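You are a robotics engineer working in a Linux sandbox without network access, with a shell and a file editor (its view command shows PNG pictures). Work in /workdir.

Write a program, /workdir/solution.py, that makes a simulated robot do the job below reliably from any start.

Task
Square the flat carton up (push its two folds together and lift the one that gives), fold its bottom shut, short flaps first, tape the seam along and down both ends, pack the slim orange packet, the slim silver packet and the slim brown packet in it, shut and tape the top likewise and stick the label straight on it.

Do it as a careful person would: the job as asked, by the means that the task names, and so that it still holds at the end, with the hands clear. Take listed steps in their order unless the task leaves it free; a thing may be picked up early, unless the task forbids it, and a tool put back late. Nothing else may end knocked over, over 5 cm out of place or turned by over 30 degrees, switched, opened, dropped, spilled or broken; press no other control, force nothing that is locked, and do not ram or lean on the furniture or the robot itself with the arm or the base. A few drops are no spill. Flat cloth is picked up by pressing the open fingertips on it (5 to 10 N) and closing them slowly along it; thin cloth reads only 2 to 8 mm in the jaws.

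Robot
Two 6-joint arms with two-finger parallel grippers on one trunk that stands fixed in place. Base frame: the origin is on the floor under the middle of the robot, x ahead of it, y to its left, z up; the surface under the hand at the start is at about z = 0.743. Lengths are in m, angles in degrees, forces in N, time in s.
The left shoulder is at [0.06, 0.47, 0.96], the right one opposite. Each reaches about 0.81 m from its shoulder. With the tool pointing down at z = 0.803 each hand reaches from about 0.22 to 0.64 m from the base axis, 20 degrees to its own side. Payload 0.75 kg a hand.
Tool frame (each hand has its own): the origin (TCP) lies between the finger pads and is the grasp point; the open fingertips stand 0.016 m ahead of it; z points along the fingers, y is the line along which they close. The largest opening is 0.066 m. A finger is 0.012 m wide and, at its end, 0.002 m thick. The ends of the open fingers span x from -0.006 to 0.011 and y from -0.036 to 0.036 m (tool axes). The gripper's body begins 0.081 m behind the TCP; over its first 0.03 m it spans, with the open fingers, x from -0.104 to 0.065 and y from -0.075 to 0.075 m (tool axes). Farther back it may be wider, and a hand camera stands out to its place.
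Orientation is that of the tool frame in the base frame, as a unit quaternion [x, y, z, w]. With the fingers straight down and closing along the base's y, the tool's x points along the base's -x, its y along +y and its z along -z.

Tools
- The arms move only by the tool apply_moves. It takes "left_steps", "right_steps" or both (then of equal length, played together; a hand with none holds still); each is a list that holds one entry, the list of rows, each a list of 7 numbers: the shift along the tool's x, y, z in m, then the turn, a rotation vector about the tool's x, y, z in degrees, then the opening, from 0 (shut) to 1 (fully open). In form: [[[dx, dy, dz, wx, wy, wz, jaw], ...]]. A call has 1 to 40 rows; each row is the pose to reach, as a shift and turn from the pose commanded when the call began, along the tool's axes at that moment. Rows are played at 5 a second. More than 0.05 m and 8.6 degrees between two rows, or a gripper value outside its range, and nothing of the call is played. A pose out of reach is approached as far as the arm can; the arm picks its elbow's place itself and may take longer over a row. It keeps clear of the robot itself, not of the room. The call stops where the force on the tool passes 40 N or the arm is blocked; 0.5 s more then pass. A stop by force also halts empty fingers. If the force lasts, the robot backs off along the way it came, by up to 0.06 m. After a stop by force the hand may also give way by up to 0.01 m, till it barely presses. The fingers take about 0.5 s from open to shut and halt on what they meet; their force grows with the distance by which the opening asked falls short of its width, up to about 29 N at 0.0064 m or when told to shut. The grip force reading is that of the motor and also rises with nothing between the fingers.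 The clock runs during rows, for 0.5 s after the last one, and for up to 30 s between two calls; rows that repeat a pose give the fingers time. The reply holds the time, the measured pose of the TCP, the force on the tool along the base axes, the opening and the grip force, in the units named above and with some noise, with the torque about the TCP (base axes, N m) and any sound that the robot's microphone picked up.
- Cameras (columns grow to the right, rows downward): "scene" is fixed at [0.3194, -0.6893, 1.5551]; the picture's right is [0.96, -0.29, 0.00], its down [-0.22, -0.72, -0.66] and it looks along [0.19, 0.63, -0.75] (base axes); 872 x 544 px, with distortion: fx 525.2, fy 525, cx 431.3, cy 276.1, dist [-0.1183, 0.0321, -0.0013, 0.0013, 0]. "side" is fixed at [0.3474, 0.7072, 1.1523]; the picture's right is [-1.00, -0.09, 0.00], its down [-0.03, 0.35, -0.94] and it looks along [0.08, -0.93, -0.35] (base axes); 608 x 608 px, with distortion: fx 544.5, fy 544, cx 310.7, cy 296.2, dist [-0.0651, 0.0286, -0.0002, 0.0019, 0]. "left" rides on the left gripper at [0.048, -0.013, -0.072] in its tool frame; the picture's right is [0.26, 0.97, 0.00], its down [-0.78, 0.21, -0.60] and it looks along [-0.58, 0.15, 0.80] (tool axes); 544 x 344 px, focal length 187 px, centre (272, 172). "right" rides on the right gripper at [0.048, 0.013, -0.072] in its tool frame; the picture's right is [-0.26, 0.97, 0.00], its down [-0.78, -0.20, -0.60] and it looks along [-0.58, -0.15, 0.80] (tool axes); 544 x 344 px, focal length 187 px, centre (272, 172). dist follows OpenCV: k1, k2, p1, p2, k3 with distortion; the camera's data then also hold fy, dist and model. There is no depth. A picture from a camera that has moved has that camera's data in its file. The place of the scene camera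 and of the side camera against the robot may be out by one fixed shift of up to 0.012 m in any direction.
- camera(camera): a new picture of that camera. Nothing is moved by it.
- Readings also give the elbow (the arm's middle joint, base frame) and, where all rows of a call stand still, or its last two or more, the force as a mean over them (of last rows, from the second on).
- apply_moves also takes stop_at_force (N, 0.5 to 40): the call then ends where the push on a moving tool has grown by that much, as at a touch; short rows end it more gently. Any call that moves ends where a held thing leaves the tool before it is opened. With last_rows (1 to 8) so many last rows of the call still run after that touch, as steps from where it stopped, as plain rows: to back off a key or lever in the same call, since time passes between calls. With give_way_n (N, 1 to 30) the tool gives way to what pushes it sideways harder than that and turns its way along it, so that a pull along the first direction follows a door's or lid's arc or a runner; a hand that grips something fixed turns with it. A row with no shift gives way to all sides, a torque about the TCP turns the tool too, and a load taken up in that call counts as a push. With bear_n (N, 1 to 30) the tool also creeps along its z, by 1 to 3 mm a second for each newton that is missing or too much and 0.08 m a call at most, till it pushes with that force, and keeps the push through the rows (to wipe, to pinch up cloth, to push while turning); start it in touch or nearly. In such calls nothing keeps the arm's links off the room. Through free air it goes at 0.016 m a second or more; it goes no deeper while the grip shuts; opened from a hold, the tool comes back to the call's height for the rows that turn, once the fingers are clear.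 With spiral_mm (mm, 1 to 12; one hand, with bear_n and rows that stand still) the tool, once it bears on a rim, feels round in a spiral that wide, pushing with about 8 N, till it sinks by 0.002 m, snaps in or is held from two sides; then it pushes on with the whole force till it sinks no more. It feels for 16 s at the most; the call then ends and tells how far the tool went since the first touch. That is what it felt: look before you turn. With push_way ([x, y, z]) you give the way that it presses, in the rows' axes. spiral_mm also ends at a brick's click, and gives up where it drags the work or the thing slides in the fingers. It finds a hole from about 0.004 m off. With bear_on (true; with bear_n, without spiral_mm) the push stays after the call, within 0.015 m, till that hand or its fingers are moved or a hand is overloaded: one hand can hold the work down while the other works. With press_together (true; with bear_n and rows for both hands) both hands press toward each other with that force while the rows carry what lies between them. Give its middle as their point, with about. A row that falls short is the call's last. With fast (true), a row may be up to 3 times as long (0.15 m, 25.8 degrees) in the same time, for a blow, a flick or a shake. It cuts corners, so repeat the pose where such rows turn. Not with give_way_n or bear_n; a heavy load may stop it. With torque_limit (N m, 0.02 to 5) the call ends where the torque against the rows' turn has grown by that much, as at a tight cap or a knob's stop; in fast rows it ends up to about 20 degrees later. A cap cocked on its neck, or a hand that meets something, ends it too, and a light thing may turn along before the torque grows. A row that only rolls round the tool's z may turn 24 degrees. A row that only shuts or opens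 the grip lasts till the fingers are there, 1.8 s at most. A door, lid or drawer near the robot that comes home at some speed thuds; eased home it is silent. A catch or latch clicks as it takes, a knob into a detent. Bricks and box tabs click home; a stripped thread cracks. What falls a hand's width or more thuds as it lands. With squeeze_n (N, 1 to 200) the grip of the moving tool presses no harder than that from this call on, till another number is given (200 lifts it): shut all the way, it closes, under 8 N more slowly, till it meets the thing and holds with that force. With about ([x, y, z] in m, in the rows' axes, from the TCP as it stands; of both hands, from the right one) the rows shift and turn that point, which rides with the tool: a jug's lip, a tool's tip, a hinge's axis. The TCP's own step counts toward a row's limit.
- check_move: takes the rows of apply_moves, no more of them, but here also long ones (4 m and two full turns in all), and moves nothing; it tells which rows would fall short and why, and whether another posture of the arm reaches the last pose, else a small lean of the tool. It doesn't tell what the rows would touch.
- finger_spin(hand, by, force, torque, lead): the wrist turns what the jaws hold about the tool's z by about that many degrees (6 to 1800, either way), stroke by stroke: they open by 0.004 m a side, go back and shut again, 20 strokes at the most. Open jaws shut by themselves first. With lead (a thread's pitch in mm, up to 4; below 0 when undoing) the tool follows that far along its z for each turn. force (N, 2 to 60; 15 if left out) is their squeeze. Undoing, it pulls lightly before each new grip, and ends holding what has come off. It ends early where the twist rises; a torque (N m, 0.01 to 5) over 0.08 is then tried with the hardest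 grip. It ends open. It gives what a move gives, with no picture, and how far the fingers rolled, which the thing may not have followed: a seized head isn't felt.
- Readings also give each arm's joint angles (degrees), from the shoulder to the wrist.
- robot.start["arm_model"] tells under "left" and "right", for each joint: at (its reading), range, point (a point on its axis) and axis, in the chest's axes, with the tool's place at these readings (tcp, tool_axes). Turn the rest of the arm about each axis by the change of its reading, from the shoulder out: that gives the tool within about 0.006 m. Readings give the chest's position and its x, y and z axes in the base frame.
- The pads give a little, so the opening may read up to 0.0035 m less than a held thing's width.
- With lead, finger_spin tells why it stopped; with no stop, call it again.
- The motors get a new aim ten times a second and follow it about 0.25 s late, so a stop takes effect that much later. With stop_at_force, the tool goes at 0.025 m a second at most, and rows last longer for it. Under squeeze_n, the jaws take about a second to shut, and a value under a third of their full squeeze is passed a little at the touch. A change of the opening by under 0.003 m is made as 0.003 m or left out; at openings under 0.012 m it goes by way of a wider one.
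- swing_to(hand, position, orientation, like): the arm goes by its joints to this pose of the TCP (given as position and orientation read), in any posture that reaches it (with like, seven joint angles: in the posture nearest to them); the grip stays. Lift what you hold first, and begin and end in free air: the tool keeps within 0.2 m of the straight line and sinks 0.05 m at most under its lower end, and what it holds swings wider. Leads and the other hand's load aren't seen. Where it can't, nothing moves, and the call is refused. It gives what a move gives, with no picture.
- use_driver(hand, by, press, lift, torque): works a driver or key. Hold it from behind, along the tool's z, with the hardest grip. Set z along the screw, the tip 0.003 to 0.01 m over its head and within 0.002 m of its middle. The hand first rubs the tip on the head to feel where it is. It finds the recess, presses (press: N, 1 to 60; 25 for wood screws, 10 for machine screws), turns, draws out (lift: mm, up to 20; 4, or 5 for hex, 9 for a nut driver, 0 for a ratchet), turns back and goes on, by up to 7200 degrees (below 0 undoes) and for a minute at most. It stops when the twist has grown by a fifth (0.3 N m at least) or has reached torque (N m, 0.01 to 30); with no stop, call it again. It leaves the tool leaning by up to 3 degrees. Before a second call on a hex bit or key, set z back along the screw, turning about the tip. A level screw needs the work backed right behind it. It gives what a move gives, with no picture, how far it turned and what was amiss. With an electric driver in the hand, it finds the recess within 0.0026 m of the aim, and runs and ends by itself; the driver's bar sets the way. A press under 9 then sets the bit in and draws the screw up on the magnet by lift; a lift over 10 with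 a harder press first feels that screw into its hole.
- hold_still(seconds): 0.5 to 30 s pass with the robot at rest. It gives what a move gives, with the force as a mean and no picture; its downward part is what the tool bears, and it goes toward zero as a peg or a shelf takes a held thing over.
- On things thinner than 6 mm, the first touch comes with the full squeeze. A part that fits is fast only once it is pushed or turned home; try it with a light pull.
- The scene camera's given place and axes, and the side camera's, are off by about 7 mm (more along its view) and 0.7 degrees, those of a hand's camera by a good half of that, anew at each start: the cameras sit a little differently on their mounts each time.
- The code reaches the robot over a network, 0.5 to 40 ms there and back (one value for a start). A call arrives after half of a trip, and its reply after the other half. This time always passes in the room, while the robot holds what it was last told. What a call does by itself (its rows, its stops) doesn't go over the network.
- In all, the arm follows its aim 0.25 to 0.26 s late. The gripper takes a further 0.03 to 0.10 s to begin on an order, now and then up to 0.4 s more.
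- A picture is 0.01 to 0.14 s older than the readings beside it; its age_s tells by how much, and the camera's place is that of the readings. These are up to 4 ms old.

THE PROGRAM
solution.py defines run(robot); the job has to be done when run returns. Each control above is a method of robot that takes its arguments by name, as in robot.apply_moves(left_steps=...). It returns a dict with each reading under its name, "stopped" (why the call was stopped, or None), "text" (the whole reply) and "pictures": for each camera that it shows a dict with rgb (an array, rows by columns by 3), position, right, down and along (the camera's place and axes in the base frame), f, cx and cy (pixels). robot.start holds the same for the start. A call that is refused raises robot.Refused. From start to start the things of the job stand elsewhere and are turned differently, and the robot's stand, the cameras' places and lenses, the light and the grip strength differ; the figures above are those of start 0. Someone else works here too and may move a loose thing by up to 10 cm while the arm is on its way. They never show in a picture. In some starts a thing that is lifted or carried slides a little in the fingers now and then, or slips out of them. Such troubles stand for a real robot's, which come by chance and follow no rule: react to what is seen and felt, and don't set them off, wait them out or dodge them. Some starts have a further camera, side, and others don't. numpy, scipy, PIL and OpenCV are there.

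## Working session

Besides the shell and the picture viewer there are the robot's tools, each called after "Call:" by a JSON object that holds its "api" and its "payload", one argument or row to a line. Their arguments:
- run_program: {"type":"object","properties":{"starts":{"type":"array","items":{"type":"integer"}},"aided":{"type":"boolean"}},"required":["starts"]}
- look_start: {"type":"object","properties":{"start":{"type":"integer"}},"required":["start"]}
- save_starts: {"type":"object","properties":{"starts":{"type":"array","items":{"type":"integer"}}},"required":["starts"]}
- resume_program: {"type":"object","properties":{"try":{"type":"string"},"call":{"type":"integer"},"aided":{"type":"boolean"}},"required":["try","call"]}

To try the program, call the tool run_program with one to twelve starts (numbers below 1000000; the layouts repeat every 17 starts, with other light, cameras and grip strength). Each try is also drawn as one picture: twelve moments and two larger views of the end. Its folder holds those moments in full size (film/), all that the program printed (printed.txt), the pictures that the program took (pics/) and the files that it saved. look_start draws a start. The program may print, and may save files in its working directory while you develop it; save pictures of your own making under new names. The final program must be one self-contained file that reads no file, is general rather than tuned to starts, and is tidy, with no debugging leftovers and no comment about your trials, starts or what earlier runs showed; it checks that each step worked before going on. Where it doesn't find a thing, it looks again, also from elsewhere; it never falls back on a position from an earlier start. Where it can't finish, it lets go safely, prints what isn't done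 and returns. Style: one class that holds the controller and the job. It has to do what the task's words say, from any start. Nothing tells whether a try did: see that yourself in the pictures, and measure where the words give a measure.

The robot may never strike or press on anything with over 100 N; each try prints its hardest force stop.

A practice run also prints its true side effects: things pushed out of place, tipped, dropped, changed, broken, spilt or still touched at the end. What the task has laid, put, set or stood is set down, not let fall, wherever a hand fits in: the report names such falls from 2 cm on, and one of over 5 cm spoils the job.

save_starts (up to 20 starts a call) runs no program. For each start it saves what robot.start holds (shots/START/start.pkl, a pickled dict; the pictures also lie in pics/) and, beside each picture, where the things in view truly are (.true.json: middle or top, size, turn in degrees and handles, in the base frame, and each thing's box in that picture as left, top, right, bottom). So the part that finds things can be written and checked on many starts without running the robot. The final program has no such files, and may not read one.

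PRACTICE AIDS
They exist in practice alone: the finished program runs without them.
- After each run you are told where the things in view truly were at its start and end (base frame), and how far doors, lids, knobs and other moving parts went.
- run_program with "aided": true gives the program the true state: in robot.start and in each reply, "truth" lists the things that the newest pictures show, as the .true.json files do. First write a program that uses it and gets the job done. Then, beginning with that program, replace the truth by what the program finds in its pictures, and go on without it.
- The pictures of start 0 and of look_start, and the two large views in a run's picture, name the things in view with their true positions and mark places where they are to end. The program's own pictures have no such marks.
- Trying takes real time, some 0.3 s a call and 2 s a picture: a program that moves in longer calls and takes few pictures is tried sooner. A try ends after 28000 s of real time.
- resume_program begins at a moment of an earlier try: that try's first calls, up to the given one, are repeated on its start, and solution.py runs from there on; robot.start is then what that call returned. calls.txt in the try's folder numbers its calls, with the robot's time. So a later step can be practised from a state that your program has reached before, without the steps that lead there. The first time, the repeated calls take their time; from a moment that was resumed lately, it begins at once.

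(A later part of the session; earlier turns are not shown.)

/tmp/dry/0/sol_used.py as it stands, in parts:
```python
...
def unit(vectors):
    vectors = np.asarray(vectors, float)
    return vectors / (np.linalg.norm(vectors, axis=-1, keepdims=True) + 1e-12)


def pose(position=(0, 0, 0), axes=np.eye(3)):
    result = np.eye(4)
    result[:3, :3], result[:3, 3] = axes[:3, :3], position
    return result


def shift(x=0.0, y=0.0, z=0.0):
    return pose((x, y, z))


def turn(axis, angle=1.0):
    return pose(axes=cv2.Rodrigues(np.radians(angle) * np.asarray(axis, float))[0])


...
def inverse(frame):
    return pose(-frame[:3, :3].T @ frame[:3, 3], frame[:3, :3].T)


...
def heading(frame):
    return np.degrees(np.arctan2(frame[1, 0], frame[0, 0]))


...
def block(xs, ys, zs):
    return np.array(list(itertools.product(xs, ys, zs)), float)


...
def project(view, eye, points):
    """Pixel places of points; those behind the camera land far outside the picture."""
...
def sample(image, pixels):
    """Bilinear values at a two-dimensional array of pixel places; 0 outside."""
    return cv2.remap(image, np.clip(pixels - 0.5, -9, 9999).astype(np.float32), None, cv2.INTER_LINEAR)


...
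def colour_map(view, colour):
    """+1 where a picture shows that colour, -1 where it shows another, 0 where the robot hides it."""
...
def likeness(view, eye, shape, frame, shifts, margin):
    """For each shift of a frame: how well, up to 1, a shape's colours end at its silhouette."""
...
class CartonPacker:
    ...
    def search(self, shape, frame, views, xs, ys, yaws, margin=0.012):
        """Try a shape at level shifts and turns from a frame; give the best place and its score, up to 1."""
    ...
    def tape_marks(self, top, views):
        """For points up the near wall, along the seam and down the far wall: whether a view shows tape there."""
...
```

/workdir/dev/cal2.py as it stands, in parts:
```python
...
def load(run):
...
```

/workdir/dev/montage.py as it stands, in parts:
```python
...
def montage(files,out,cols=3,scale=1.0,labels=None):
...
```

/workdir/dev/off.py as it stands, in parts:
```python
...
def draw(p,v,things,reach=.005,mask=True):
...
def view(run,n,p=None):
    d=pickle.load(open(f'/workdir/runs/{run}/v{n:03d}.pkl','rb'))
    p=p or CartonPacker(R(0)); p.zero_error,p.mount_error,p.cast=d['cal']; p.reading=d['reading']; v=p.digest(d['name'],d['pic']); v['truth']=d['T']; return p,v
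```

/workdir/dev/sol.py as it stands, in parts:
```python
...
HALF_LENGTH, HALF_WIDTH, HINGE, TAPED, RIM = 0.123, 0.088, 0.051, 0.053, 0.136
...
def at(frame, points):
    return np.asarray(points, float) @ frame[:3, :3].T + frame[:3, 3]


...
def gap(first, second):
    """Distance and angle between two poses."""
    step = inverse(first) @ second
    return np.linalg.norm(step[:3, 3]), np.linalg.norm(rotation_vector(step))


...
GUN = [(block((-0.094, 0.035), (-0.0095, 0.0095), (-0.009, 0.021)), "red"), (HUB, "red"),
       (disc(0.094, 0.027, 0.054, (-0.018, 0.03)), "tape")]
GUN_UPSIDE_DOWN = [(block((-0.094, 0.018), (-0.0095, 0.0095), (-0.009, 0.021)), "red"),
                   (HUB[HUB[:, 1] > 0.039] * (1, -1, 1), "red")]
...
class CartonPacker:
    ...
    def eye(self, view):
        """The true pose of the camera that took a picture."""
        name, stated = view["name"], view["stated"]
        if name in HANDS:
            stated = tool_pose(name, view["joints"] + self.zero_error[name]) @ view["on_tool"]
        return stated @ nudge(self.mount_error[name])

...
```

```bash
cd /workdir/dev; sed -n 1275,1545p sol.py
```

```text
        self.packet, score = self.pinpoint([(PACKET, colour)], known, views, reach, yaws)
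        self.require(score * np.sqrt(len(views)) > 0.33, f"the {colour} packet isn't in sight")
        return gap(known, self.packet)[0]

    def pack(self, colour, side, option):
        """Take a packet by its sides and lay it lengthwise in the box, a little to one side of the middle."""
        off_centre, spin, lean = option["left"]
        held = turn(Z, spin) @ shift(-off_centre)

        def grasp(frame, up, lean=lean):
            return tip_at(frame, (0, 0, 0.008 + up), aim((sin(lean), 0, -cos(lean)), -X))

        self.jaw["left"] = 1.0
        self.obstacles["box"] = (self.box, np.array([HALF_LENGTH, HALF_WIDTH, RIM]) + 0.015)
        self.travel(left=grasp(self.packet @ held, 0.2))
        self.move(left=grasp(self.packet @ held @ shift(-0.04), 0.1, 8))
        self.require(self.room or self.find_packet(colour, self.look("left"), 0.1, range(-16, 17, 8)) < 0.025,
                     f"the {colour} packet was moved")
        packet = self.packet @ held
        self.move(left=grasp(packet, 0.025))
        self.settle("left")
        self.move(speed=0.025, wary=True, left=grasp(packet, 0))
        self.grip("left", 0, 9)
        self.require(0.04 < self.width("left") < 0.06, f"the fingers missed the {colour} packet")
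        self.lift("left", grasp(packet, 0.1), shift(min(0.0, 0.45 - packet[0, 3])) @ grasp(packet, 0.21))
        self.travel(speed=0.12, left=grasp(self.floor() @ shift(-0.1, 0.2), 0.245))
        del self.obstacles["box"]
        self.move(left=grasp(self.floor() @ shift(-0.065), 0.24))
        self.find_box()
        bed = self.floor()
        self.move(left=[grasp(bed @ shift(-0.03), 0.18), grasp(bed @ shift(-0.013), 0.13)])
        self.move(speed=0.025, wary=True, left=[grasp(bed, 0.09), grasp(bed @ shift(y=0.005 * side), 0.035)])
        self.settle("left")
        self.move(speed=0.025, left=grasp(bed @ shift(y=0.005 * side), 0.009))
        self.require(self.width("left") > 0.04, f"the {colour} packet slipped from the fingers")
        self.grip("left", 0.058)
        self.move(left=[grasp(bed, 0.09), grasp(bed @ shift(-0.05), 0.2)])

    def rake(self, lean):
        """Draw a packet toward the robot with the open fingers, clear of the label feeder."""
        packet = self.packet @ turn(Z, 90)
        packet = packet @ turn(Z, 180 * (packet[0, 0] < 0))

        def tool(x, z):
            return tip_at(packet, (x, 0, z), aim((sin(lean["left"]), 0, -cos(lean["left"])), X))

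        self.jaw["left"] = 1.0
        self.travel(left=tool(-0.02, 0.13))
        self.move(speed=0.06, left=[tool(0.03, 0.04), tool(0.042, 0.025), tool(0.042, 0.006), tool(-0.035, 0.006)])
        self.move(left=[tool(-0.025, 0.03), tool(-0.04, 0.13)])

    def sweep(self, way, grip):
        """Slide the box sideways and back, to push off a packet that lies too near it for the hand."""
        self.lead_by_flap([self.box, *self.to_spot(self.box @ shift(y=way))], self.find_box, grip)

    def floor(self):
        return self.box @ shift(z=0.0075 - TAPED)

    def find_packed(self, colour):
        """Look into the box; gives whether the packet is in it."""
        self.view_box()
        views = self.look_from("right", at(self.box, (-0.01, -0.02, 0.17)), self.floor()[:3, 3])
        self.packet, score = self.pinpoint([(PACKET, "orange")], self.floor(), views, 0.066, range(-90, 90, 9))
        if colour != "orange":
            shade = "pale" if colour == "silver" else colour
            self.overlook(at(self.packet, PACKET), views, shade)
            self.packet, score = self.pinpoint([(PACKET, shade)], self.floor(), views, 0.066, range(-90, 90, 9))
        return score > 0.38

    def shove(self, side, spin):
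        """Push the packet in the middle of the box squarely against a long wall, to make room for the next."""
        along, across, _ = at(inverse(self.box), self.packet[:3, 3])
        behind = np.clip(side * across - 0.032, -0.07, 0)

        def tool(x, y, z=0.012):
            tip, body = (along + x, side * y, z), np.array([0.022 * cos(spin["right"]), 0, z + 0.115])
            return tip_at(self.floor(), tip, aim(tip - body, cos(spin["right"]) * X))

        self.jaw["right"] = 0.0
        self.travel(right=tool(0, behind, 0.22))
        self.move(right=tool(0, behind, 0.04))
        self.settle("right")
        self.move(speed=0.05, right=[tool(0, behind), tool(0, 0.018), tool(0, -0.005)])
        for x, depth in ((0.04, 0.024), (-0.04, 0.03), (0.04, 0.03)):
            self.move(speed=0.06, right=[tool(x, y) for y in (-0.005, depth, depth, -0.005)])
        self.move(right=[tool(0, 0, 0.04), tool(0, 0, 0.22)])

    # ------------------------------------------------------------ the label

    def find_label(self, views, reach):
        """Find the label on its feeder, within reach of where it is thought to be; gives how far off that was."""
        known = self.label
        frame, score = self.pinpoint([(LABEL, "white")], pose(known[:3, 3]), views, reach, range(-60, 61, 8))
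        self.require(score > 0.3, "the label isn't in sight")
        self.label = frame
        self.obstacles["feeder"] = (frame @ shift(0.015, 0, -LABEL_HEIGHT / 2), np.array([0.072, 0.06, 0.04]))
        return gap(known, frame)[0]

    def is_labelled(self):
        """Step back and see whether the label lies straight on the box."""
        self.view_box()
        label, score = self.pinpoint([(LABEL, "pale")], self.box @ LABEL_PLACE, self.look(*HANDS, "scene"), 0.04,
                                     range(-30, 31, 6))
        return score > 0.4 and gap(label, self.box)[1] < 8

    def label_tip(self, frame, x, z, tilt):
        return tip_at(frame, (x, 0, z), aim((cos(tilt), 0, -sin(tilt)), -Y))

    def dab(self, frame, x, y):
        """Press the shut right fingertips on a point."""
        def tool(z):
            return tip_at(frame, (x, y, z), turn(X, 25) @ aim(-Z, -Y))

        self.push["right"] = 0 * Z
        self.move(right=[shift(z=0.02) @ self.goal("right")] * 2)
        self.travel(right=tool(0.03))
        self.move(speed=0.06, right=tool(0))
        self.press(right=-5 * Z)

    def stick_label(self, tilt):
        """Peel the label off the feeder by its free end, lay it lengthwise on a top flap and press it down."""
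        tilt, place = tilt["left"], self.box @ LABEL_PLACE
        self.jaw = {"left": 0.45, "right": 0.0}
        self.travel(left=self.label_tip(self.label, -0.09, 0.07, tilt + 15))
        self.require(self.room or self.find_label(self.look("left", "scene"), 0.1) < 0.015, "the label was moved")
        self.move(left=self.label_tip(self.label, -0.075, 0, tilt))
        self.move(speed=0.05, left=self.label_tip(self.label, -0.04, 0, tilt))
        self.grip("left", 0)
        self.move(speed=0.05, left=[self.label_tip(self.label, -0.04, z, tilt - 5) for z in (0.015, 0.14)])
        self.travel(left=self.label_tip(place, -0.027, 0.1, tilt - 5))
        self.move(speed=0.05, left=[self.label_tip(place, x, z, tilt + more) for x, z, more in
                                    ((-0.027, 0.048, -5), (-0.032, 0.035, -4), (-0.037, 0.02, -2), (-0.04, 0.006, 2))])
        self.dab(place, 0.03, 0)
        self.jaw["left"] = 0.2
        self.move(left=[self.label_tip(place, -0.04, 0.012, tilt + 2)] * 2)
        self.move(speed=0.05, left=self.label_tip(place, -0.09, 0.015, tilt + 2))
        self.move(left=self.label_tip(place, -0.17, 0.07, tilt + 10))
        for x, y in ((0, 0), (-0.025, 0), (-0.047, 0.024), (-0.047, -0.024), (0.047, -0.024), (0.047, 0.024)):
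            self.dab(place, x, y)

    # ------------------------------------------------------------ the job

    def get_bearings(self):
        self.survey()
        self.gun_ready = pose((0.45, -0.47, self.table + GUN_HEIGHT), turn(Z, 55))
        self.label = shift(0.55, 0.25, self.table + LABEL_HEIGHT)

    def find_feeder(self):
        self.find_label(self.view_table("left"), 0.26)

    def open_carton(self):
        if self.tries and self.check_lying() > 15:
            return
        if min(self.rehearse(step, LEANS)[1] for step in (self.open_up, self.square_up)) < 0.3:
            self.perform(self.draw_near, (10, 20, 30, 40))
            self.check_lying()
        self.perform(self.open_up, LEANS)
        self.require(self.check_lying() > 15, "the carton stays flat")

    def square_carton(self):
        if self.tries:
            self.open_carton()
        self.perform(self.square_up, LEANS)
        self.require(self.check_lying() > 78, "the carton isn't square")

    def stand_carton(self):
        if not (self.tries and self.stands()):
            self.perform(self.stand_up, FLAP_GRIPS)
            self.require(self.stands(), "the carton doesn't stand")

    def seal(self):
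        """Shut the upper flaps, short ones first, and tape the seam."""
        if self.tries and not self.flaps_up and self.is_taped():
            return
        self.bring_gun(self.gun_ready)
        self.ready_box()
        if self.tries and self.flaps_up == 4:
            self.spread_long_flaps()
            self.ready_box()
        if self.flaps_up:
            self.perform(self.fold_short_flaps, (0, 5, 10, -5, 15))
            self.ready_box()
        self.perform(self.fold_long_flaps, (0, 10, -10, 20))
        self.view_box(["right"])
        self.take_gun()
        self.perform(self.tape_seam, (12, 16, 20, 24))
        self.set_down("right")
        self.press(left=0 * Z)
        self.require(self.is_taped(), "the tape has a gap")

    def return_gun(self):
        self.rise(0.3)
        self.bring_gun(self.gun_home)

    def right_box(self):
        if self.bottom_up():
            self.perform(self.turn_over, SIDE_GRIPS)
            self.require(not self.bottom_up(), "the box is still upside down")

    def pack_packet(self, colour, side):
        if self.tries and self.find_packed(colour):
            return
        for _ in range(4):
            self.ready_box()
            self.packet = shift(0.42, 0.22, self.table)
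            self.find_packet(colour, self.view_table("left"), 0.26, range(-90, 90, 9))
            room = self.rehearse(self.pack, PACKET_GRIPS, colour, side)[1]
            across = at(inverse(self.box), self.packet[:3, 3])[1]
            if room < 0 and across < 0.18:
                self.perform(self.sweep, FLAP_GRIPS, min(0.2 - across, 0.09))
            elif room <= 0.5 and gap(self.packet, self.label)[0] < 0.18:
                self.perform(self.rake, (25, 35, 15))
            else:
                break
        self.perform(self.pack, PACKET_GRIPS, colour, side)
        self.require(self.find_packed(colour), f"the {colour} packet isn't in the box")

    def make_room(self, colour, side):
        self.require(not self.tries or self.find_packed(colour), f"the {colour} packet isn't in sight")
        self.perform(self.shove, (0, 180), side)
        self.require(self.find_packed(colour) and side * at(inverse(self.box), self.packet[:3, 3])[1] > 0.048,
                     f"the {colour} packet doesn't lie along the wall")

    def label_box(self):
        if not self.is_labelled():
            self.find_feeder()
            self.perform(self.stick_label, (20, 25, 30))
            self.require(self.is_labelled(), "the label isn't straight on the box")

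    def steps(self):
        return [("find the carton", self.get_bearings), ("find the label", self.find_feeder),
                ("open the carton", self.open_carton), ("square it up", self.square_carton),
                ("stand it up", self.stand_carton), ("shut and tape the bottom", self.seal),
                ("put the tape gun back", self.return_gun), ("turn the box over", self.right_box),
                ("pack the orange packet", self.pack_packet, "orange", 1),
                ("push it aside", self.make_room, "orange", 1),
                ("pack the silver packet", self.pack_packet, "silver", -1),
                ("push it aside", self.make_room, "silver", -1),
                ("pack the brown packet", self.pack_packet, "brown", 0),
                ("shut and tape the top", self.seal), ("put the tape gun back", self.return_gun),
                ("stick the label on", self.label_box)]

    def succeeds(self, name, step, *arguments):
        try:
            step(*arguments)
        except (RuntimeError, self.robot.Refused) as trouble:
            print(f"Couldn't {name}: {trouble}")
            return False
        return True

    def achieve(self, *step):
        """Try a step, and again after each mishap; gives whether it was done in the end."""
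        for self.tries in range(5):
            if self.succeeds(*step):
                return True
            any(self.succeeds("draw back", self.recover) for _ in range(3))
        return False

    def work(self):
        steps = self.steps()
        while steps and self.achieve(*steps[0]):
            steps.pop(0)
        print("Not done: " + "; ".join(step[0] for step in steps) if steps else "The parcel is finished.")


def run(robot):
    CartonPacker(robot).work()
```

```bash
cd /workdir/dev; grep -n -v "^CK" ../runs/071_start17/out.txt | sed -n '/219 tape_seam/,$p' | head -20 | cut -c1-200; ./L 071_17 236 256 170; grep -v "^CK" ../runs/071_start29/out.txt | sed -n '/turn_over/,/pack orange/p' | cut -c1-200
```

```text
32:   >> 219 tape_seam:1222 travel heard: thud
33:   >> 219 tape_seam:1222 travel stopped in row 27 (right hand): the held thing left the tool; the commanded pose is now the measured one
34:!! 219 ['seal:1460', 'tape_seam:1222', 'travel:525'] c 0.461,-0.019,0.869 y151 t90 w90 b92,90,87,88 t0,-0,0,6
35:Couldn't shut and tape the bottom: stopped in row 27 (right hand): the held thing left the tool; the commanded pose is now the measured one
36:  box 230 moved 3 err 1,0 -2.0 score 0.59 at 0.429,-0.092 -31
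37:  tape 240 ..............#..###................#..#.#.......
38:  gun 250 moved 242 err -78,-0 179.6 score 0.00,0.06 56 tilt 176
39:  > turn_gun_over [(-0.065, 0, 0, 180), (-0.065, 0, 0, 180)] room 1.0 1.0
40:!! 253 ['seal:1449', 'bring_gun:1197', 'turn_gun_over:1182', 'grasp_gun:1160', 'find_gun:1133'] c 0.463,-0.019,0.869 y151 t90 w90 b92,90,53,54 t0,-0,0,1
41:Couldn't shut and tape the bottom: the tape gun isn't in sight
42:  box 264 moved 0 err 1,0 -1.8 score 0.59 at 0.429,-0.091 -31
43:  tape 274 ...#........#..###...........#.....#.....#.......
44:  gun 284 moved 199 err -4,-2 2.6 score 0.03,0.27 97 tilt 176
45:  > turn_gun_over [(-0.065, 0, 0, 180), (-0.065, 0, -15, 0)] room 1.0 1.0
46:!! 287 ['seal:1449', 'bring_gun:1197', 'turn_gun_over:1182', 'grasp_gun:1160', 'find_gun:1133'] c 0.463,-0.019,0.869 y151 t90 w90 b92,90,53,54 t0,-0,0,1
47:Couldn't shut and tape the bottom: the tape gun isn't in sight
48:  box 298 moved 0 err 0,-0 -2.1 score 0.55 at 0.429,-0.092 -31
49:  tape 308 ...............#.###..............#.#..#.#.......
50:  gun 318 moved 200 err -3,-1 1.5 score 0.01,0.26 105 tilt 176
51:  > turn_gun_over [(-0.065, 0, 0, 180), (-0.065, 0, -15, 0)] room 1.0 1.0
237 look_from:621 travel | r e -1,-0,0 F -4,-0,-1 w66 | c 0.463,-0.019,0.869 y151 t90 w90 b92,90,53,54 t0,-0,0,1
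238 look_from:623 wait | c 0.463,-0.019,0.869 y151 t90 w90 b92,90,53,54 t0,-0,0,1
241 look_from:621 travel | r e 2,-2,1 F 2,0,1 w66 | c 0.463,-0.019,0.869 y151 t90 w90 b92,90,53,54 t0,-0,0,1
242 look_from:623 wait | c 0.463,-0.019,0.869 y151 t90 w90 b92,90,53,54 t0,-0,0,1
244 look_from:621 travel | r e 1,2,-1 F -2,0,-2 w66 | c 0.463,-0.019,0.869 y151 t90 w90 b92,90,53,54 t0,-0,0,1
245 look_from:623 wait | c 0.463,-0.019,0.869 y151 t90 w90 b92,90,53,54 t0,-0,0,1
247 look_from:621 travel | r e 1,0,-3 F -2,0,-1 w66 | c 0.463,-0.019,0.869 y151 t90 w90 b92,90,53,54 t0,-0,0,1
248 look_from:623 wait | c 0.463,-0.019,0.869 y151 t90 w90 b92,90,53,54 t0,-0,0,1
251 grasp_gun:1159 travel | r e 0,-2,2 F -5,0,-1 w53 | c 0.463,-0.019,0.869 y151 t90 w90 b92,90,53,54 t0,-0,0,1
254 recover:599 press | l e -2,0,-1 F -0,1,-1 w66 | r e -0,-0,2 F -3,1,-0 w53 | c 0.463,-0.019,0.869 y151 t90 w90 b92,90,53,54 t0,-0,0,1
255 recover:601 grip | r e 1,0,3 F -2,-0,-0 w66 | c 0.463,-0.019,0.869 y151 t90 w90 b92,90,53,54 t0,-0,0,1
256 rise:562 travel | l e -1,1,1 F 0,-1,-1 w66 | r e -2,1,-0 F -7,0,-1 w66 | c 0.463,-0.019,0.869 y151 t90 w90 b92,90,53,54 t0,-0,0,1
  > turn_over [(22, 10, -25), (12, 10, 0)] room 0.5 1.0
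  box 315 moved 1 err -0,-0 -0.5 score 0.81 at 0.431,-0.085 -29
  box 331 moved 5 err 1,-0 0.2 score 0.82 at 0.430,-0.124 -4
  tape 334 .......##..#######.#.##############.######.......
!! 334 ['right_box:1472'] c 0.432,-0.037,0.799 y-4 t90 w90 b91,91,90,90 t0,-0,-0,1
Couldn't turn the box over: the box is still upside down
  box 345 moved 0 err 1,-0 -0.1 score 0.81 at 0.429,-0.124 -4
  tape 348 .......#...########.###############.########.....
  > turn_over [(12, 10, 0), (12, 10, 0)] room 1.0 1.0
  box 352 moved 0 err 2,0 -0.1 score 0.81 at 0.430,-0.123 -4
!! 361 ['right_box:1471', 'turn_over:997'] c 0.420,-0.053,0.975 y176 t99 w90 b91,90,90,90 t0,-0,2,3
Couldn't turn the box over: the box slipped from the hands
   >> 365 stand_by:571 travel heard: thud
  box 372 moved 207 err -1,-0 -0.6 score 0.56 at 0.393,-0.327 -3
  tape 375 ..........................##.........#...........
  box 380 moved 1 err -1,-1 -0.2 score 0.73 at 0.393,-0.328 -2
  > place_box [(15, 0, 0), (15, 0, -0.05)] room 1.0 1.0
  box 384 moved 0 err -1,-1 -0.6 score 0.73 at 0.393,-0.328 -3
  box 394 moved 5 err 1,0 -0.1 score 0.85 at 0.425,-0.085 -25
  packet orange 404 err -1,0 0 score 0.50
  > pack orange 1 [(0, 0, 28), (0, 0, 20)] room 1.0 1.0
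```

```bash
cd /workdir/dev; cat show2.py gm.py off.py; ./py show2.py 3 0.6 071_29:332 071_29:333 071_29:334 071_17:286 071_17:287 071_17:283
```

```text
"""show2.py cols scale run:n[:x0,y0,x1,y1] ... -> v/m.png"""
import sys,pickle,cv2,glob; from montage import montage
ims=[]
for a in sys.argv[3:]:
    r,n,*c=a.split(':'); im=pickle.load(open(f'/workdir/runs/{r.replace("_","_start")}/v{int(n):03d}.pkl','rb'))['pic']['rgb'][:,:,::-1]
    if c: x0,y0,x1,y1=map(int,c[0].split(',')); im=im[y0:y1,x0:x1]
    ims.append(cv2.resize(im,(544,344),interpolation=cv2.INTER_AREA if im.shape[1]>544 else cv2.INTER_CUBIC))
montage(ims,'/workdir/v/m.png',int(sys.argv[1]),float(sys.argv[2]))
from off import *
ims=[]
for a in sys.argv[1:]:
    r,n=a.split(':'); p,v=view(r.replace('_','_start'),int(n))
    im=np.hstack([v['rgb'][:,:,::-1],np.dstack([v['robot']*90,(colour_map(v,'tape')>0)*255,(colour_map(v,'red')>0)*255])]); ims.append(cv2.resize(im.astype(np.uint8),(760,240)))
ims+=[ims[0]*0]*(len(ims)%2); cv2.imwrite('/workdir/v/m.png',np.vstack([np.hstack(ims[k:k+2]) for k in range(0,len(ims),2)]))
"""offline helpers for sol.py on old (core2) pictures"""
import sys,glob,json,pickle,time; sys.path.insert(0,'/workdir/dev')
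import tools; from fit_cam import flat_truth; from montage import montage
from sol import *
np.set_printoptions(precision=3,suppress=True,linewidth=200)
class R:
    def __init__(s,n): s.start=pickle.load(open(f'/workdir/shots/{n}/start.pkl','rb'))
def truth(n):
    T={}
    for f in glob.glob(f'/workdir/shots/{n}/pics/*.true.json'):
        for t in json.load(open(f))['things']: T[t['name']]=t
    return T
def oldview(p,f):
    c=tools.load(f); p.reading={**{h+'_joint angles':np.insert(c['q'][h],2,0) for h in HANDS},**{h+'_gripper_width':c['width'][h] for h in HANDS}}
    v=p.digest(f.split('/')[-1].split('_')[1],c); v['truth']=c['truth']; return v
def draw(p,v,things,reach=.005,mask=True):
    im=v['rgb'][:,:,::-1].astype(np.uint8).copy(); e=p.eye(v)
    if mask: im[v['robot']]=im[v['robot']]//2+np.uint8([60,0,40])
    for shape,F in things:
        for c,_ in shape:
            for u in project(v,e,at(F,outline(c,at(inverse(F),e[:3,3]),.004)[0])):
                if abs(u).max()<1e4: cv2.circle(im,tuple(u.astype(int)),0,(255,0,0),-1)
        for u in edge_matches(v,e,shape,F,reach)[1] if reach>1e-4 else []: cv2.circle(im,tuple(u.astype(int)),1,(0,255,0),-1)
    return im
def view(run,n,p=None):
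    d=pickle.load(open(f'/workdir/runs/{run}/v{n:03d}.pkl','rb'))
    p=p or CartonPacker(R(0)); p.zero_error,p.mount_error,p.cast=d['cal']; p.reading=d['reading']; v=p.digest(d['name'],d['pic']); v['truth']=d['T']; return p,v
```

View /workdir/v/m.png

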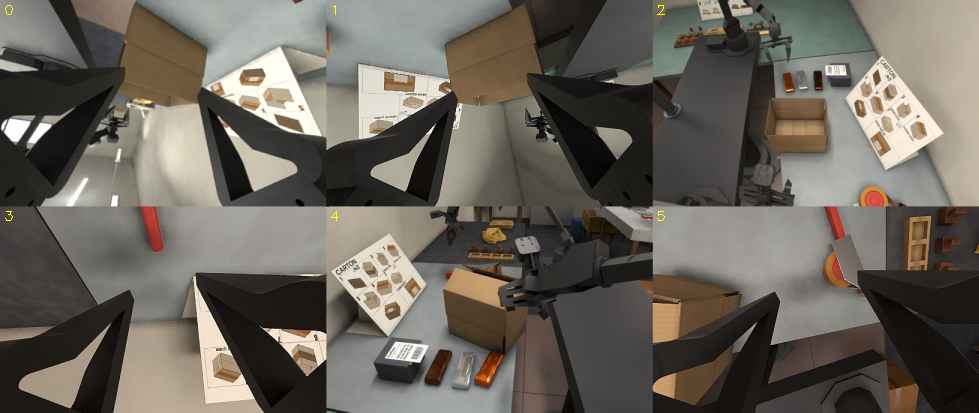

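```bash
cd /workdir/dev; ./py show2.py 3 0.6 071_17:243 071_17:246 071_17:249 071_17:252 071_17:277 071_17:280
```

```text
(no output)
```

View /workdir/v/m.png

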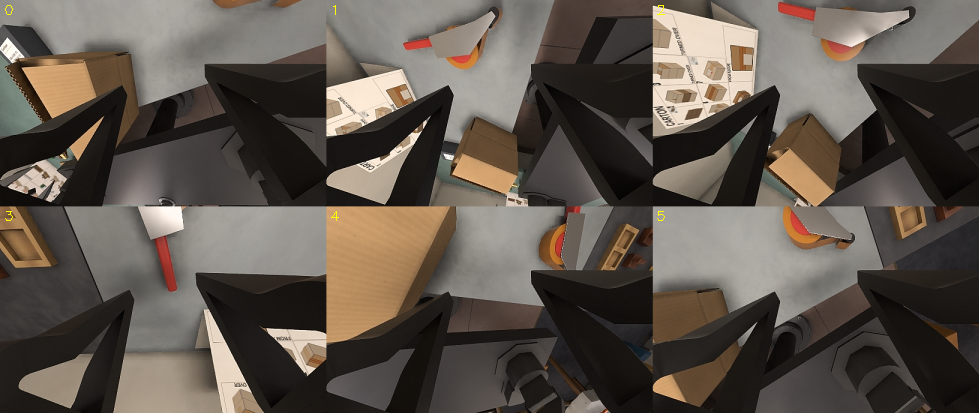

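```bash
cd /workdir/dev; cat > t1.py <<'E'
from off import *
vs=[]
for n in (243,246,249,250):
    p,v=view('071_start17',n); vs.append(v)
st=pickle.load(open(sorted(glob.glob('/workdir/runs/071_start17/state_*.pkl'))[-1],'rb'))
t=v['truth']['red tape gun']; print(t)
G=pose([*np.add(t['centre'],st['offset'])[:2],st['table']+.023],turn(Z,t['yaw']))@shift(-.058,.018)
ims=[]
for v in vs:
    print([likeness(v,p.eye(v),[s],G,np.zeros((1,3)),.007) for s in GUN_UPSIDE_DOWN], v['table light'])
for v in vs[1:3]:
    ims+=[draw(p,v,[(GUN_UPSIDE_DOWN,G)],mask=False), np.dstack([v['robot']*90,(colour_map(v,'tape')>0)*255,(colour_map(v,'red')>0)*255]).astype(np.uint8)]
montage(ims,'/workdir/v/m.png',2,.9)
sh=np.arange(-.3,.3,.008)
F,s=p.search(GUN_UPSIDE_DOWN,pose((.48,-.38,st['table']+.023)),vs,sh,sh,range(0,360,8),.007); print(s,F[:3,3],heading(F),G[:3,3],heading(G))
E
./py t1.py
```

```text
{'name': 'red tape gun', 'centre': [0.518, -0.543, 0.76], 'size': [0.307, 0.125, 0.058], 'yaw': -172.0, 'tilt': 176, 'foot_top_z': [0.719, 0.8], 'handles': [[0.612, -0.548, 0.753]]}
[array([0.], dtype=float32), array([0.], dtype=float32)] 157.79478454589844
[array([0.233], dtype=float32), array([0.579], dtype=float32)] 157.6723861694336
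[array([0.426], dtype=float32), array([0.674], dtype=float32)] 150.15328979492188
[array([-0.1], dtype=float32), array([-0.1], dtype=float32)] 148.22972106933594
0.055182926 [ 0.66  -0.536  0.756] 8.0 [ 0.586 -0.55   0.756] -172.0
```

View /workdir/v/m.png

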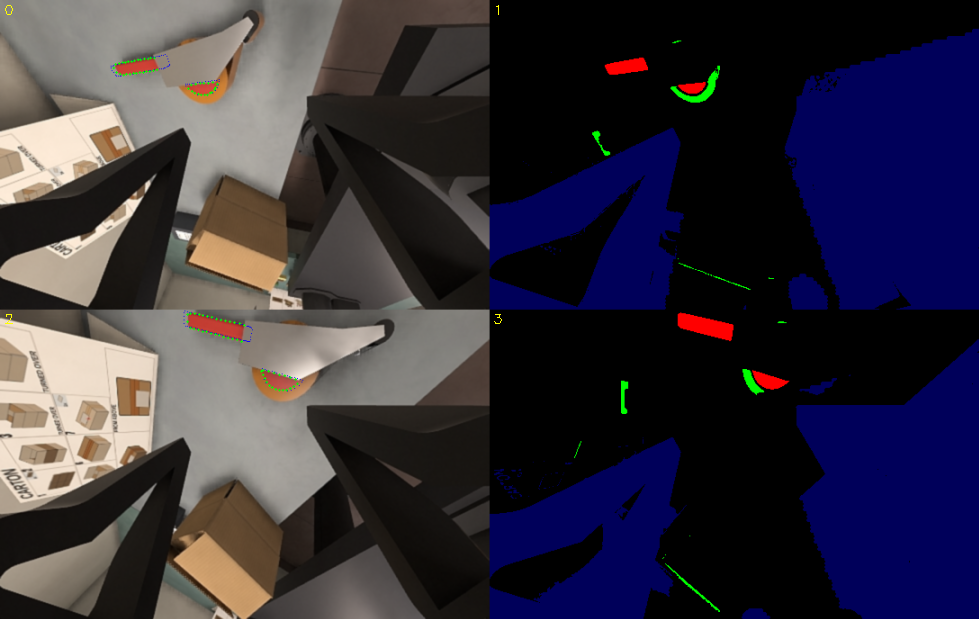

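```bash
cd /workdir/dev; cat gu.py; grep -H "  gun .*tilt 1[0-9][0-9]" ../runs/0[67]*/out.txt | cut -c9-120
```

```text
from off import *
import cv2
ims=[]
for n in (269,248,245):
    p,v=view('064_start15',n)
    t=v['truth']['red tape gun']
    st=pickle.load(open('/workdir/runs/064_start15/state_70.pkl','rb')) if 0 else None
    G=pose([*t['centre'][:2],0.752],turn(Z,t['yaw']))@shift(-.058,.018)
    xs,ys=np.meshgrid(np.arange(-.13,.25,.0005),np.arange(.1,-.12,-.0005))
    pts=at(G,np.dstack([xs,ys,0*xs+.035]))
    im=sample(v['rgb'],project(v,p.eye(v),pts)).astype(np.uint8)[...,::-1].copy()
    for x in np.arange(-.1,.25,.05): cv2.line(im,(int((x+.13)*2000),0),(int((x+.13)*2000),440),(255,0,0) if abs(x)<.001 else (0,255,0),1)
    for y in np.arange(-.1,.1,.05): cv2.line(im,(0,int((.1-y)*2000)),(760,int((.1-y)*2000)),(255,0,0) if abs(y)<.001 else (0,255,0),1)
    ims.append(im)
cv2.imwrite('/workdir/v/m.png',cv2.resize(np.hstack([np.vstack(ims[:2]),np.vstack([ims[2],0*ims[2]])]),None,fx=.7,fy=.7))
068_start16/out.txt:  gun 162 moved 118 err 0,2 0.1 score 0.01,0.69 176 tilt 176
068_start16/out.txt:  gun 165 moved 2 err -1,1 0.5 score 0.46 63 tilt 176
068_start3/out.txt:  gun 165 moved 119 err 2,-6 1.9 score 0.01,0.54 153 tilt 175
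068_start3/out.txt:  gun 168 moved 6 err 2,-7 1.5 score 0.42 55 tilt 174
070_start19/out.txt:  gun 282 moved 219 err -1,5 -0.8 score 0.04,0.25 90 tilt 176
070_start19/out.txt:  gun 285 moved 3 err -1,2 0.2 score 0.64 81 tilt 176
071_start17/out.txt:  gun 250 moved 242 err -78,-0 179.6 score 0.00,0.06 56 tilt 176
071_start17/out.txt:  gun 284 moved 199 err -4,-2 2.6 score 0.03,0.27 97 tilt 176
071_start17/out.txt:  gun 318 moved 200 err -3,-1 1.5 score 0.01,0.26 105 tilt 176
071_start17/out.txt:  gun 352 moved 242 err -78,-0 179.5 score 0.00,0.05 52 tilt 176
```

```bash
cd /workdir/dev; cat > gs3.py <<'E'
from off import *
import re,random
cases=[]
for f in sorted(glob.glob('/workdir/runs/0[67][0-9]_start*/out.txt')):
    run=f.split('/')[-2]
    if int(run[:3])<68: continue
    for l in open(f):
        m=re.match(r'  gun (\d+) moved .* score [-\d.]+,[-\d.]+ \d+ tilt (\d+)',l)
        if m: cases.append((run,int(m[1]),int(m[2])))
random.seed(1); up=[c for c in cases if c[2]<90]; random.shuffle(up)
cases=[c for c in cases if c[2]>90]+up[:9]
for run,n,tilt in cases[int(sys.argv[1])::2]:
    try: vs=[view(run,k) for k in (n-7,n-4,n-1,n)]
    except Exception as e: print(run,n,e); continue
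    p=vs[0][0]; vs=[v for _,v in vs]; t=vs[-1]['truth']['red tape gun']
    z=t['centre'][2]-.004
    G=pose([*t['centre'][:2],z],turn(Z,t['yaw']))@shift(-.058,.018 if tilt>90 else -.018)
    out=[]
    for step,dy,mg in ((.008,8,.007),(.008,6,.005),(.008,8,.004)):
        t0=time.time(); sh=np.arange(-.3,.3,step)
        r=[p.search(S[:2],pose((.48,-.38,z)),vs,sh,sh,range(0,360,dy),mg) for S in (GUN,GUN_UPSIDE_DOWN)]
        F=r[tilt>90][0]; out.append('%.2f/%.2f e%.0f,%.0f (%.0fs)'%(r[tilt>90][1],r[tilt<90][1],gap(F,G)[0]*1000,gap(F,G)[1],time.time()-t0))
    print(run,n,tilt,*out,sep=' | ',flush=True)
E
(./py gs3.py 0 > /tmp/a0 &  ./py gs3.py 1 > /tmp/a1; wait); cat /tmp/a0 /tmp/a1
```

```text
068_start16 | 162 | 176 | 0.67/0.00 e6,0 (9s) | 0.43/0.01 e6,2 (13s) | 0.53/0.00 e6,0 (11s)
070_start19 | 282 | 176 | 0.25/0.04 e4,0 (9s) | 0.22/0.02 e4,0 (14s) | 0.13/0.02 e4,0 (11s)
071_start17 | 284 | 176 | 0.27/0.03 e13,4 (10s) | 0.22/0.02 e13,4 (14s) | 0.09/0.00 e12,4 (11s)
071_start17 | 352 | 176 | 0.06/0.00 e84,180 (9s) | 0.07/0.00 e2,2 (13s) | 0.02/0.00 e99,180 (11s)
070_start22 | 243 | 0 | 0.46/0.28 e10,0 (9s) | 0.43/0.22 e10,2 (14s) | 0.20/0.18 e10,0 (11s)
068_start3 | 82 | 0 | 0.50/0.12 e11,4 (9s) | 0.31/0.10 e11,2 (14s) | 0.13/0.07 e11,4 (11s)
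070_start19 | 144 | 0 | 0.61/0.20 e8,3 (10s) | 0.41/0.14 e2,1 (15s) | 0.16/0.06 e2,3 (11s)
071_start30 | 610 | 0 | 0.53/0.21 e12,3 (10s) | 0.32/0.22 e5,3 (14s) | 0.16/0.20 e12,3 (12s)
068_start3 | 165 | 175 | 0.54/0.01 e11,2 (9s) | 0.21/0.01 e11,0 (13s) | 0.30/0.00 e11,2 (11s)
071_start17 | 250 | 176 | 0.05/0.00 e84,180 (9s) | 0.07/0.00 e10,2 (14s) | 0.02/0.00 e99,180 (11s)
071_start17 | 318 | 176 | 0.26/0.01 e13,4 (10s) | 0.23/0.00 e13,4 (14s) | 0.13/0.00 e13,4 (11s)
070_start24 | 516 | 0 | 0.53/0.21 e3,1 (10s) | 0.30/0.20 e8,3 (14s) | 0.16/0.16 e8,1 (11s)
071_start29 | 292 | 0 | 0.75/0.23 e6,1 (9s) | 0.61/0.28 e3,1 (13s) | 0.38/0.24 e3,1 (11s)
070_start23 | 703 | 0 | 0.83/0.31 e16,4 (9s) | 0.52/0.32 e16,2 (14s) | 0.34/0.29 e16,4 (11s)
071_start32 | 151 | 0 | 0.61/0.19 e8,1 (10s) | 0.34/0.15 e8,1 (15s) | 0.16/0.13 e8,1 (11s)
068_start16 | 185 | 0 | 0.72/0.19 e6,1 (10s) | 0.63/0.23 e6,1 (14s) | 0.65/0.20 e6,1 (11s)
```

```bash
cd /workdir/dev; sed -i 's/((.008,8,.007),(.008,6,.005),(.008,8,.004))/((.008,8,.009),(.008,6,.009),(.008,6,.011))/' gs3.py; (./py gs3.py 0 > /tmp/a0 &  ./py gs3.py 1 > /tmp/a1; wait); cat /tmp/a0 /tmp/a1
```

```text
068_start16 | 162 | 176 | 0.62/0.02 e6,0 (9s) | 0.69/0.02 e6,2 (12s) | 0.66/0.02 e6,2 (11s)
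070_start19 | 282 | 176 | 0.27/0.04 e4,0 (9s) | 0.27/0.04 e4,0 (12s) | 0.31/0.06 e5,6 (11s)
071_start17 | 284 | 176 | 0.28/0.03 e13,4 (9s) | 0.28/0.03 e10,2 (12s) | 0.30/0.03 e10,2 (11s)
071_start17 | 352 | 176 | 0.19/0.00 e10,4 (9s) | 0.25/0.00 e10,2 (12s) | 0.28/0.00 e10,2 (11s)
070_start22 | 243 | 0 | 0.52/0.35 e10,0 (9s) | 0.51/0.35 e10,2 (12s) | 0.53/0.34 e10,2 (11s)
068_start3 | 82 | 0 | 0.72/0.23 e11,4 (9s) | 0.73/0.24 e11,2 (12s) | 0.86/0.31 e11,2 (11s)
070_start19 | 144 | 0 | 0.79/0.23 e8,3 (9s) | 0.84/0.33 e2,1 (12s) | 0.86/0.34 e8,1 (12s)
071_start30 | 610 | 0 | 0.59/0.21 e12,3 (9s) | 0.62/0.21 e5,3 (12s) | 0.64/0.21 e12,3 (11s)
068_start3 | 165 | 175 | 0.55/0.01 e11,2 (9s) | 0.57/0.01 e11,0 (12s) | 0.60/0.01 e11,0 (11s)
071_start17 | 250 | 176 | 0.18/0.00 e10,4 (9s) | 0.24/0.00 e10,2 (12s) | 0.29/0.00 e10,2 (11s)
071_start17 | 318 | 176 | 0.23/0.03 e13,4 (9s) | 0.27/0.03 e10,2 (12s) | 0.33/0.04 e10,2 (11s)
070_start24 | 516 | 0 | 0.64/0.20 e3,1 (9s) | 0.68/0.22 e3,3 (12s) | 0.68/0.23 e3,3 (11s)
071_start29 | 292 | 0 | 0.81/0.28 e6,1 (9s) | 0.81/0.28 e3,1 (12s) | 0.85/0.36 e6,1 (11s)
070_start23 | 703 | 0 | 0.90/0.30 e16,4 (9s) | 0.91/0.30 e16,2 (12s) | 0.92/0.28 e16,2 (11s)
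071_start32 | 151 | 0 | 0.68/0.24 e8,1 (9s) | 0.68/0.24 e8,1 (12s) | 0.70/0.28 e8,1 (12s)
068_start16 | 185 | 0 | 0.72/0.20 e6,1 (9s) | 0.73/0.20 e6,1 (12s) | 0.73/0.30 e9,1 (11s)
```

```bash
cd /workdir/dev; cat > bu.py <<'E'
from off import *
import re,os
for f in sorted(glob.glob('/workdir/runs/0[67][0-9]_start*/log.txt')):
    run=f.split('/')[-2]
    if int(run[:3])<63: continue
    ns=[int(l.split()[0]) for l in open(f) if 'bottom_up' in l and 'look scene' in l]
    sts=sorted(glob.glob(f'/workdir/runs/{run}/state_*.pkl'))
    if not ns or not sts: continue
    st=pickle.load(open(sts[0],'rb')); out=[]
    for n in ns:
        vs=[view(run,k) for k in (n-2,n-1,n)]; p=vs[0][0]; vs=[v for _,v in vs]
        t=vs[-1]['truth']['flat carton']; up=t['centre'][2]-st['table']>.1
        F=pose([*np.add(t['centre'],st['offset'])[:2],st['table']+RIM+HINGE],turn(Z,t['yaw']))@shift(0,.0865 if up else -.0865)
        m=p.tape_marks(F,vs).mean(); r=[]
        for v in vs:
            pts=block(np.linspace(-.114,.114,39),(0,),(.002,)); e=p.eye(v)
            a,on,b=sample(v['tint'],project(v,e,at(F,[pts-.042*Y,pts,pts+.042*Y]))).sum(axis=2)
            r.append('%.2f(%.1f)'%(np.median(on-np.maximum(a,b)),unit(at(inverse(F),e[:3,3]))[2]))
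        out.append(f"{'UP ' if up else 'opn'} {m:.2f} "+' '.join(r))
    print(run[:3],run[9:],' | '.join(out))
E
./py bu.py
```

```text
063 15 UP  0.90 0.72(0.4) 0.77(0.4) 0.74(0.7) | opn 0.00 -0.01(0.2) -0.01(0.2) -0.05(0.7)
064 0 UP  0.90 0.50(0.4) 0.77(0.4) 0.67(0.7) | opn 0.06 -0.01(0.1) -0.00(0.3) -0.00(0.8)
064 1 UP  0.90 0.68(0.4) 0.69(0.4) 0.40(0.6) | opn 0.02 -0.01(0.2) -0.00(0.2) -0.03(0.6)
064 10 UP  0.90 0.56(0.4) 0.76(0.4) 0.61(0.5) | opn 0.08 -0.02(0.2) -0.00(0.2) -0.01(0.5)
064 4 UP  0.90 0.51(0.4) 0.68(0.4) 0.32(0.4) | opn 0.06 -0.01(0.2) -0.00(0.2) -0.01(0.4)
066 13 UP  0.90 0.65(0.4) 0.77(0.4) 0.75(0.7) | opn 0.04 -0.01(0.1) -0.00(0.2) -0.06(0.7)
066 15 UP  0.90 0.72(0.4) 0.77(0.4) 0.75(0.7) | opn 0.00 -0.02(0.2) -0.00(0.2) -0.04(0.7)
066 16 UP  0.90 0.47(0.4) 0.75(0.4) 0.66(0.7) | opn 0.06 -0.00(0.1) -0.00(0.3) 0.01(0.8)
066 3 UP  0.90 0.63(0.4) 0.72(0.4) 0.69(0.7) | opn 0.02 -0.00(0.1) -0.00(0.2) -0.05(0.7)
070 19 UP  0.90 0.63(0.4) 0.76(0.4) 0.72(0.7) | opn 0.02 -0.02(0.1) -0.01(0.2) -0.04(0.7)
070 21 UP  0.92 0.64(0.4) 0.77(0.4) 0.74(0.6) | opn 0.00 -0.01(0.2) -0.00(0.2) -0.01(0.6)
070 22 UP  0.90 0.63(0.4) 0.75(0.4) -0.03(0.5) | opn 0.08 -0.01(0.1) -0.01(0.3) -0.02(0.5)
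070 23 UP  0.90 0.66(0.4) 0.79(0.4) 0.75(0.6) | opn 0.06 -0.02(0.1) -0.01(0.3) -0.05(0.7)
070 24 UP  0.90 0.59(0.4) 0.75(0.4) 0.71(0.8) | opn 0.27 -0.02(0.2) 0.00(0.2) -0.01(0.8)
070 25 UP  0.90 0.60(0.4) 0.74(0.4) 0.68(0.7) | opn 0.02 -0.01(0.2) -0.00(0.2) -0.01(0.7)
070 26 UP  0.90 0.61(0.4) 0.75(0.4) 0.74(0.7) | opn 0.12 -0.02(0.3) -0.00(0.5) -0.04(0.8)
070 27 UP  0.90 0.64(0.4) 0.53(0.4) 0.77(0.6) | opn 0.08 -0.01(0.2) -0.00(0.2) -0.02(0.7)
071 19 UP  0.90 0.65(0.4) 0.77(0.4) 0.72(0.7) | opn 0.04 -0.02(0.2) -0.01(0.2) -0.05(0.7)
071 20 UP  0.90 0.55(0.4) 0.70(0.4) 0.69(0.7) | opn 0.02 -0.01(0.1) -0.01(0.3) 0.01(0.8)
071 27 UP  0.90 0.62(0.4) 0.77(0.4) 0.77(0.6) | opn 0.02 -0.01(0.2) -0.01(0.2) -0.02(0.7)
071 28 UP  1.00 0.60(0.4) 0.78(0.4) 0.38(0.7) | opn 0.14 -0.01(0.2) -0.00(0.2) -0.02(0.7)
071 29 UP  0.90 0.60(0.4) 0.76(0.4) 0.35(0.8) | opn 0.65 -0.02(0.2) -0.00(0.2) 0.04(0.9) | opn 0.71 -0.01(0.4) -0.01(0.4) 0.03(0.9) | opn 0.06 -0.01(0.3) -0.00(0.7) -0.05(1.0)
071 30 UP  0.90 0.67(0.4) 0.78(0.4) 0.71(0.7) | opn 0.06 -0.01(0.1) -0.01(0.3) -0.01(0.8)
071 32 UP  0.90 0.54(0.4) 0.74(0.4) 0.69(0.8) | opn 0.27 -0.01(0.2) -0.01(0.2) 0.04(0.8)
```

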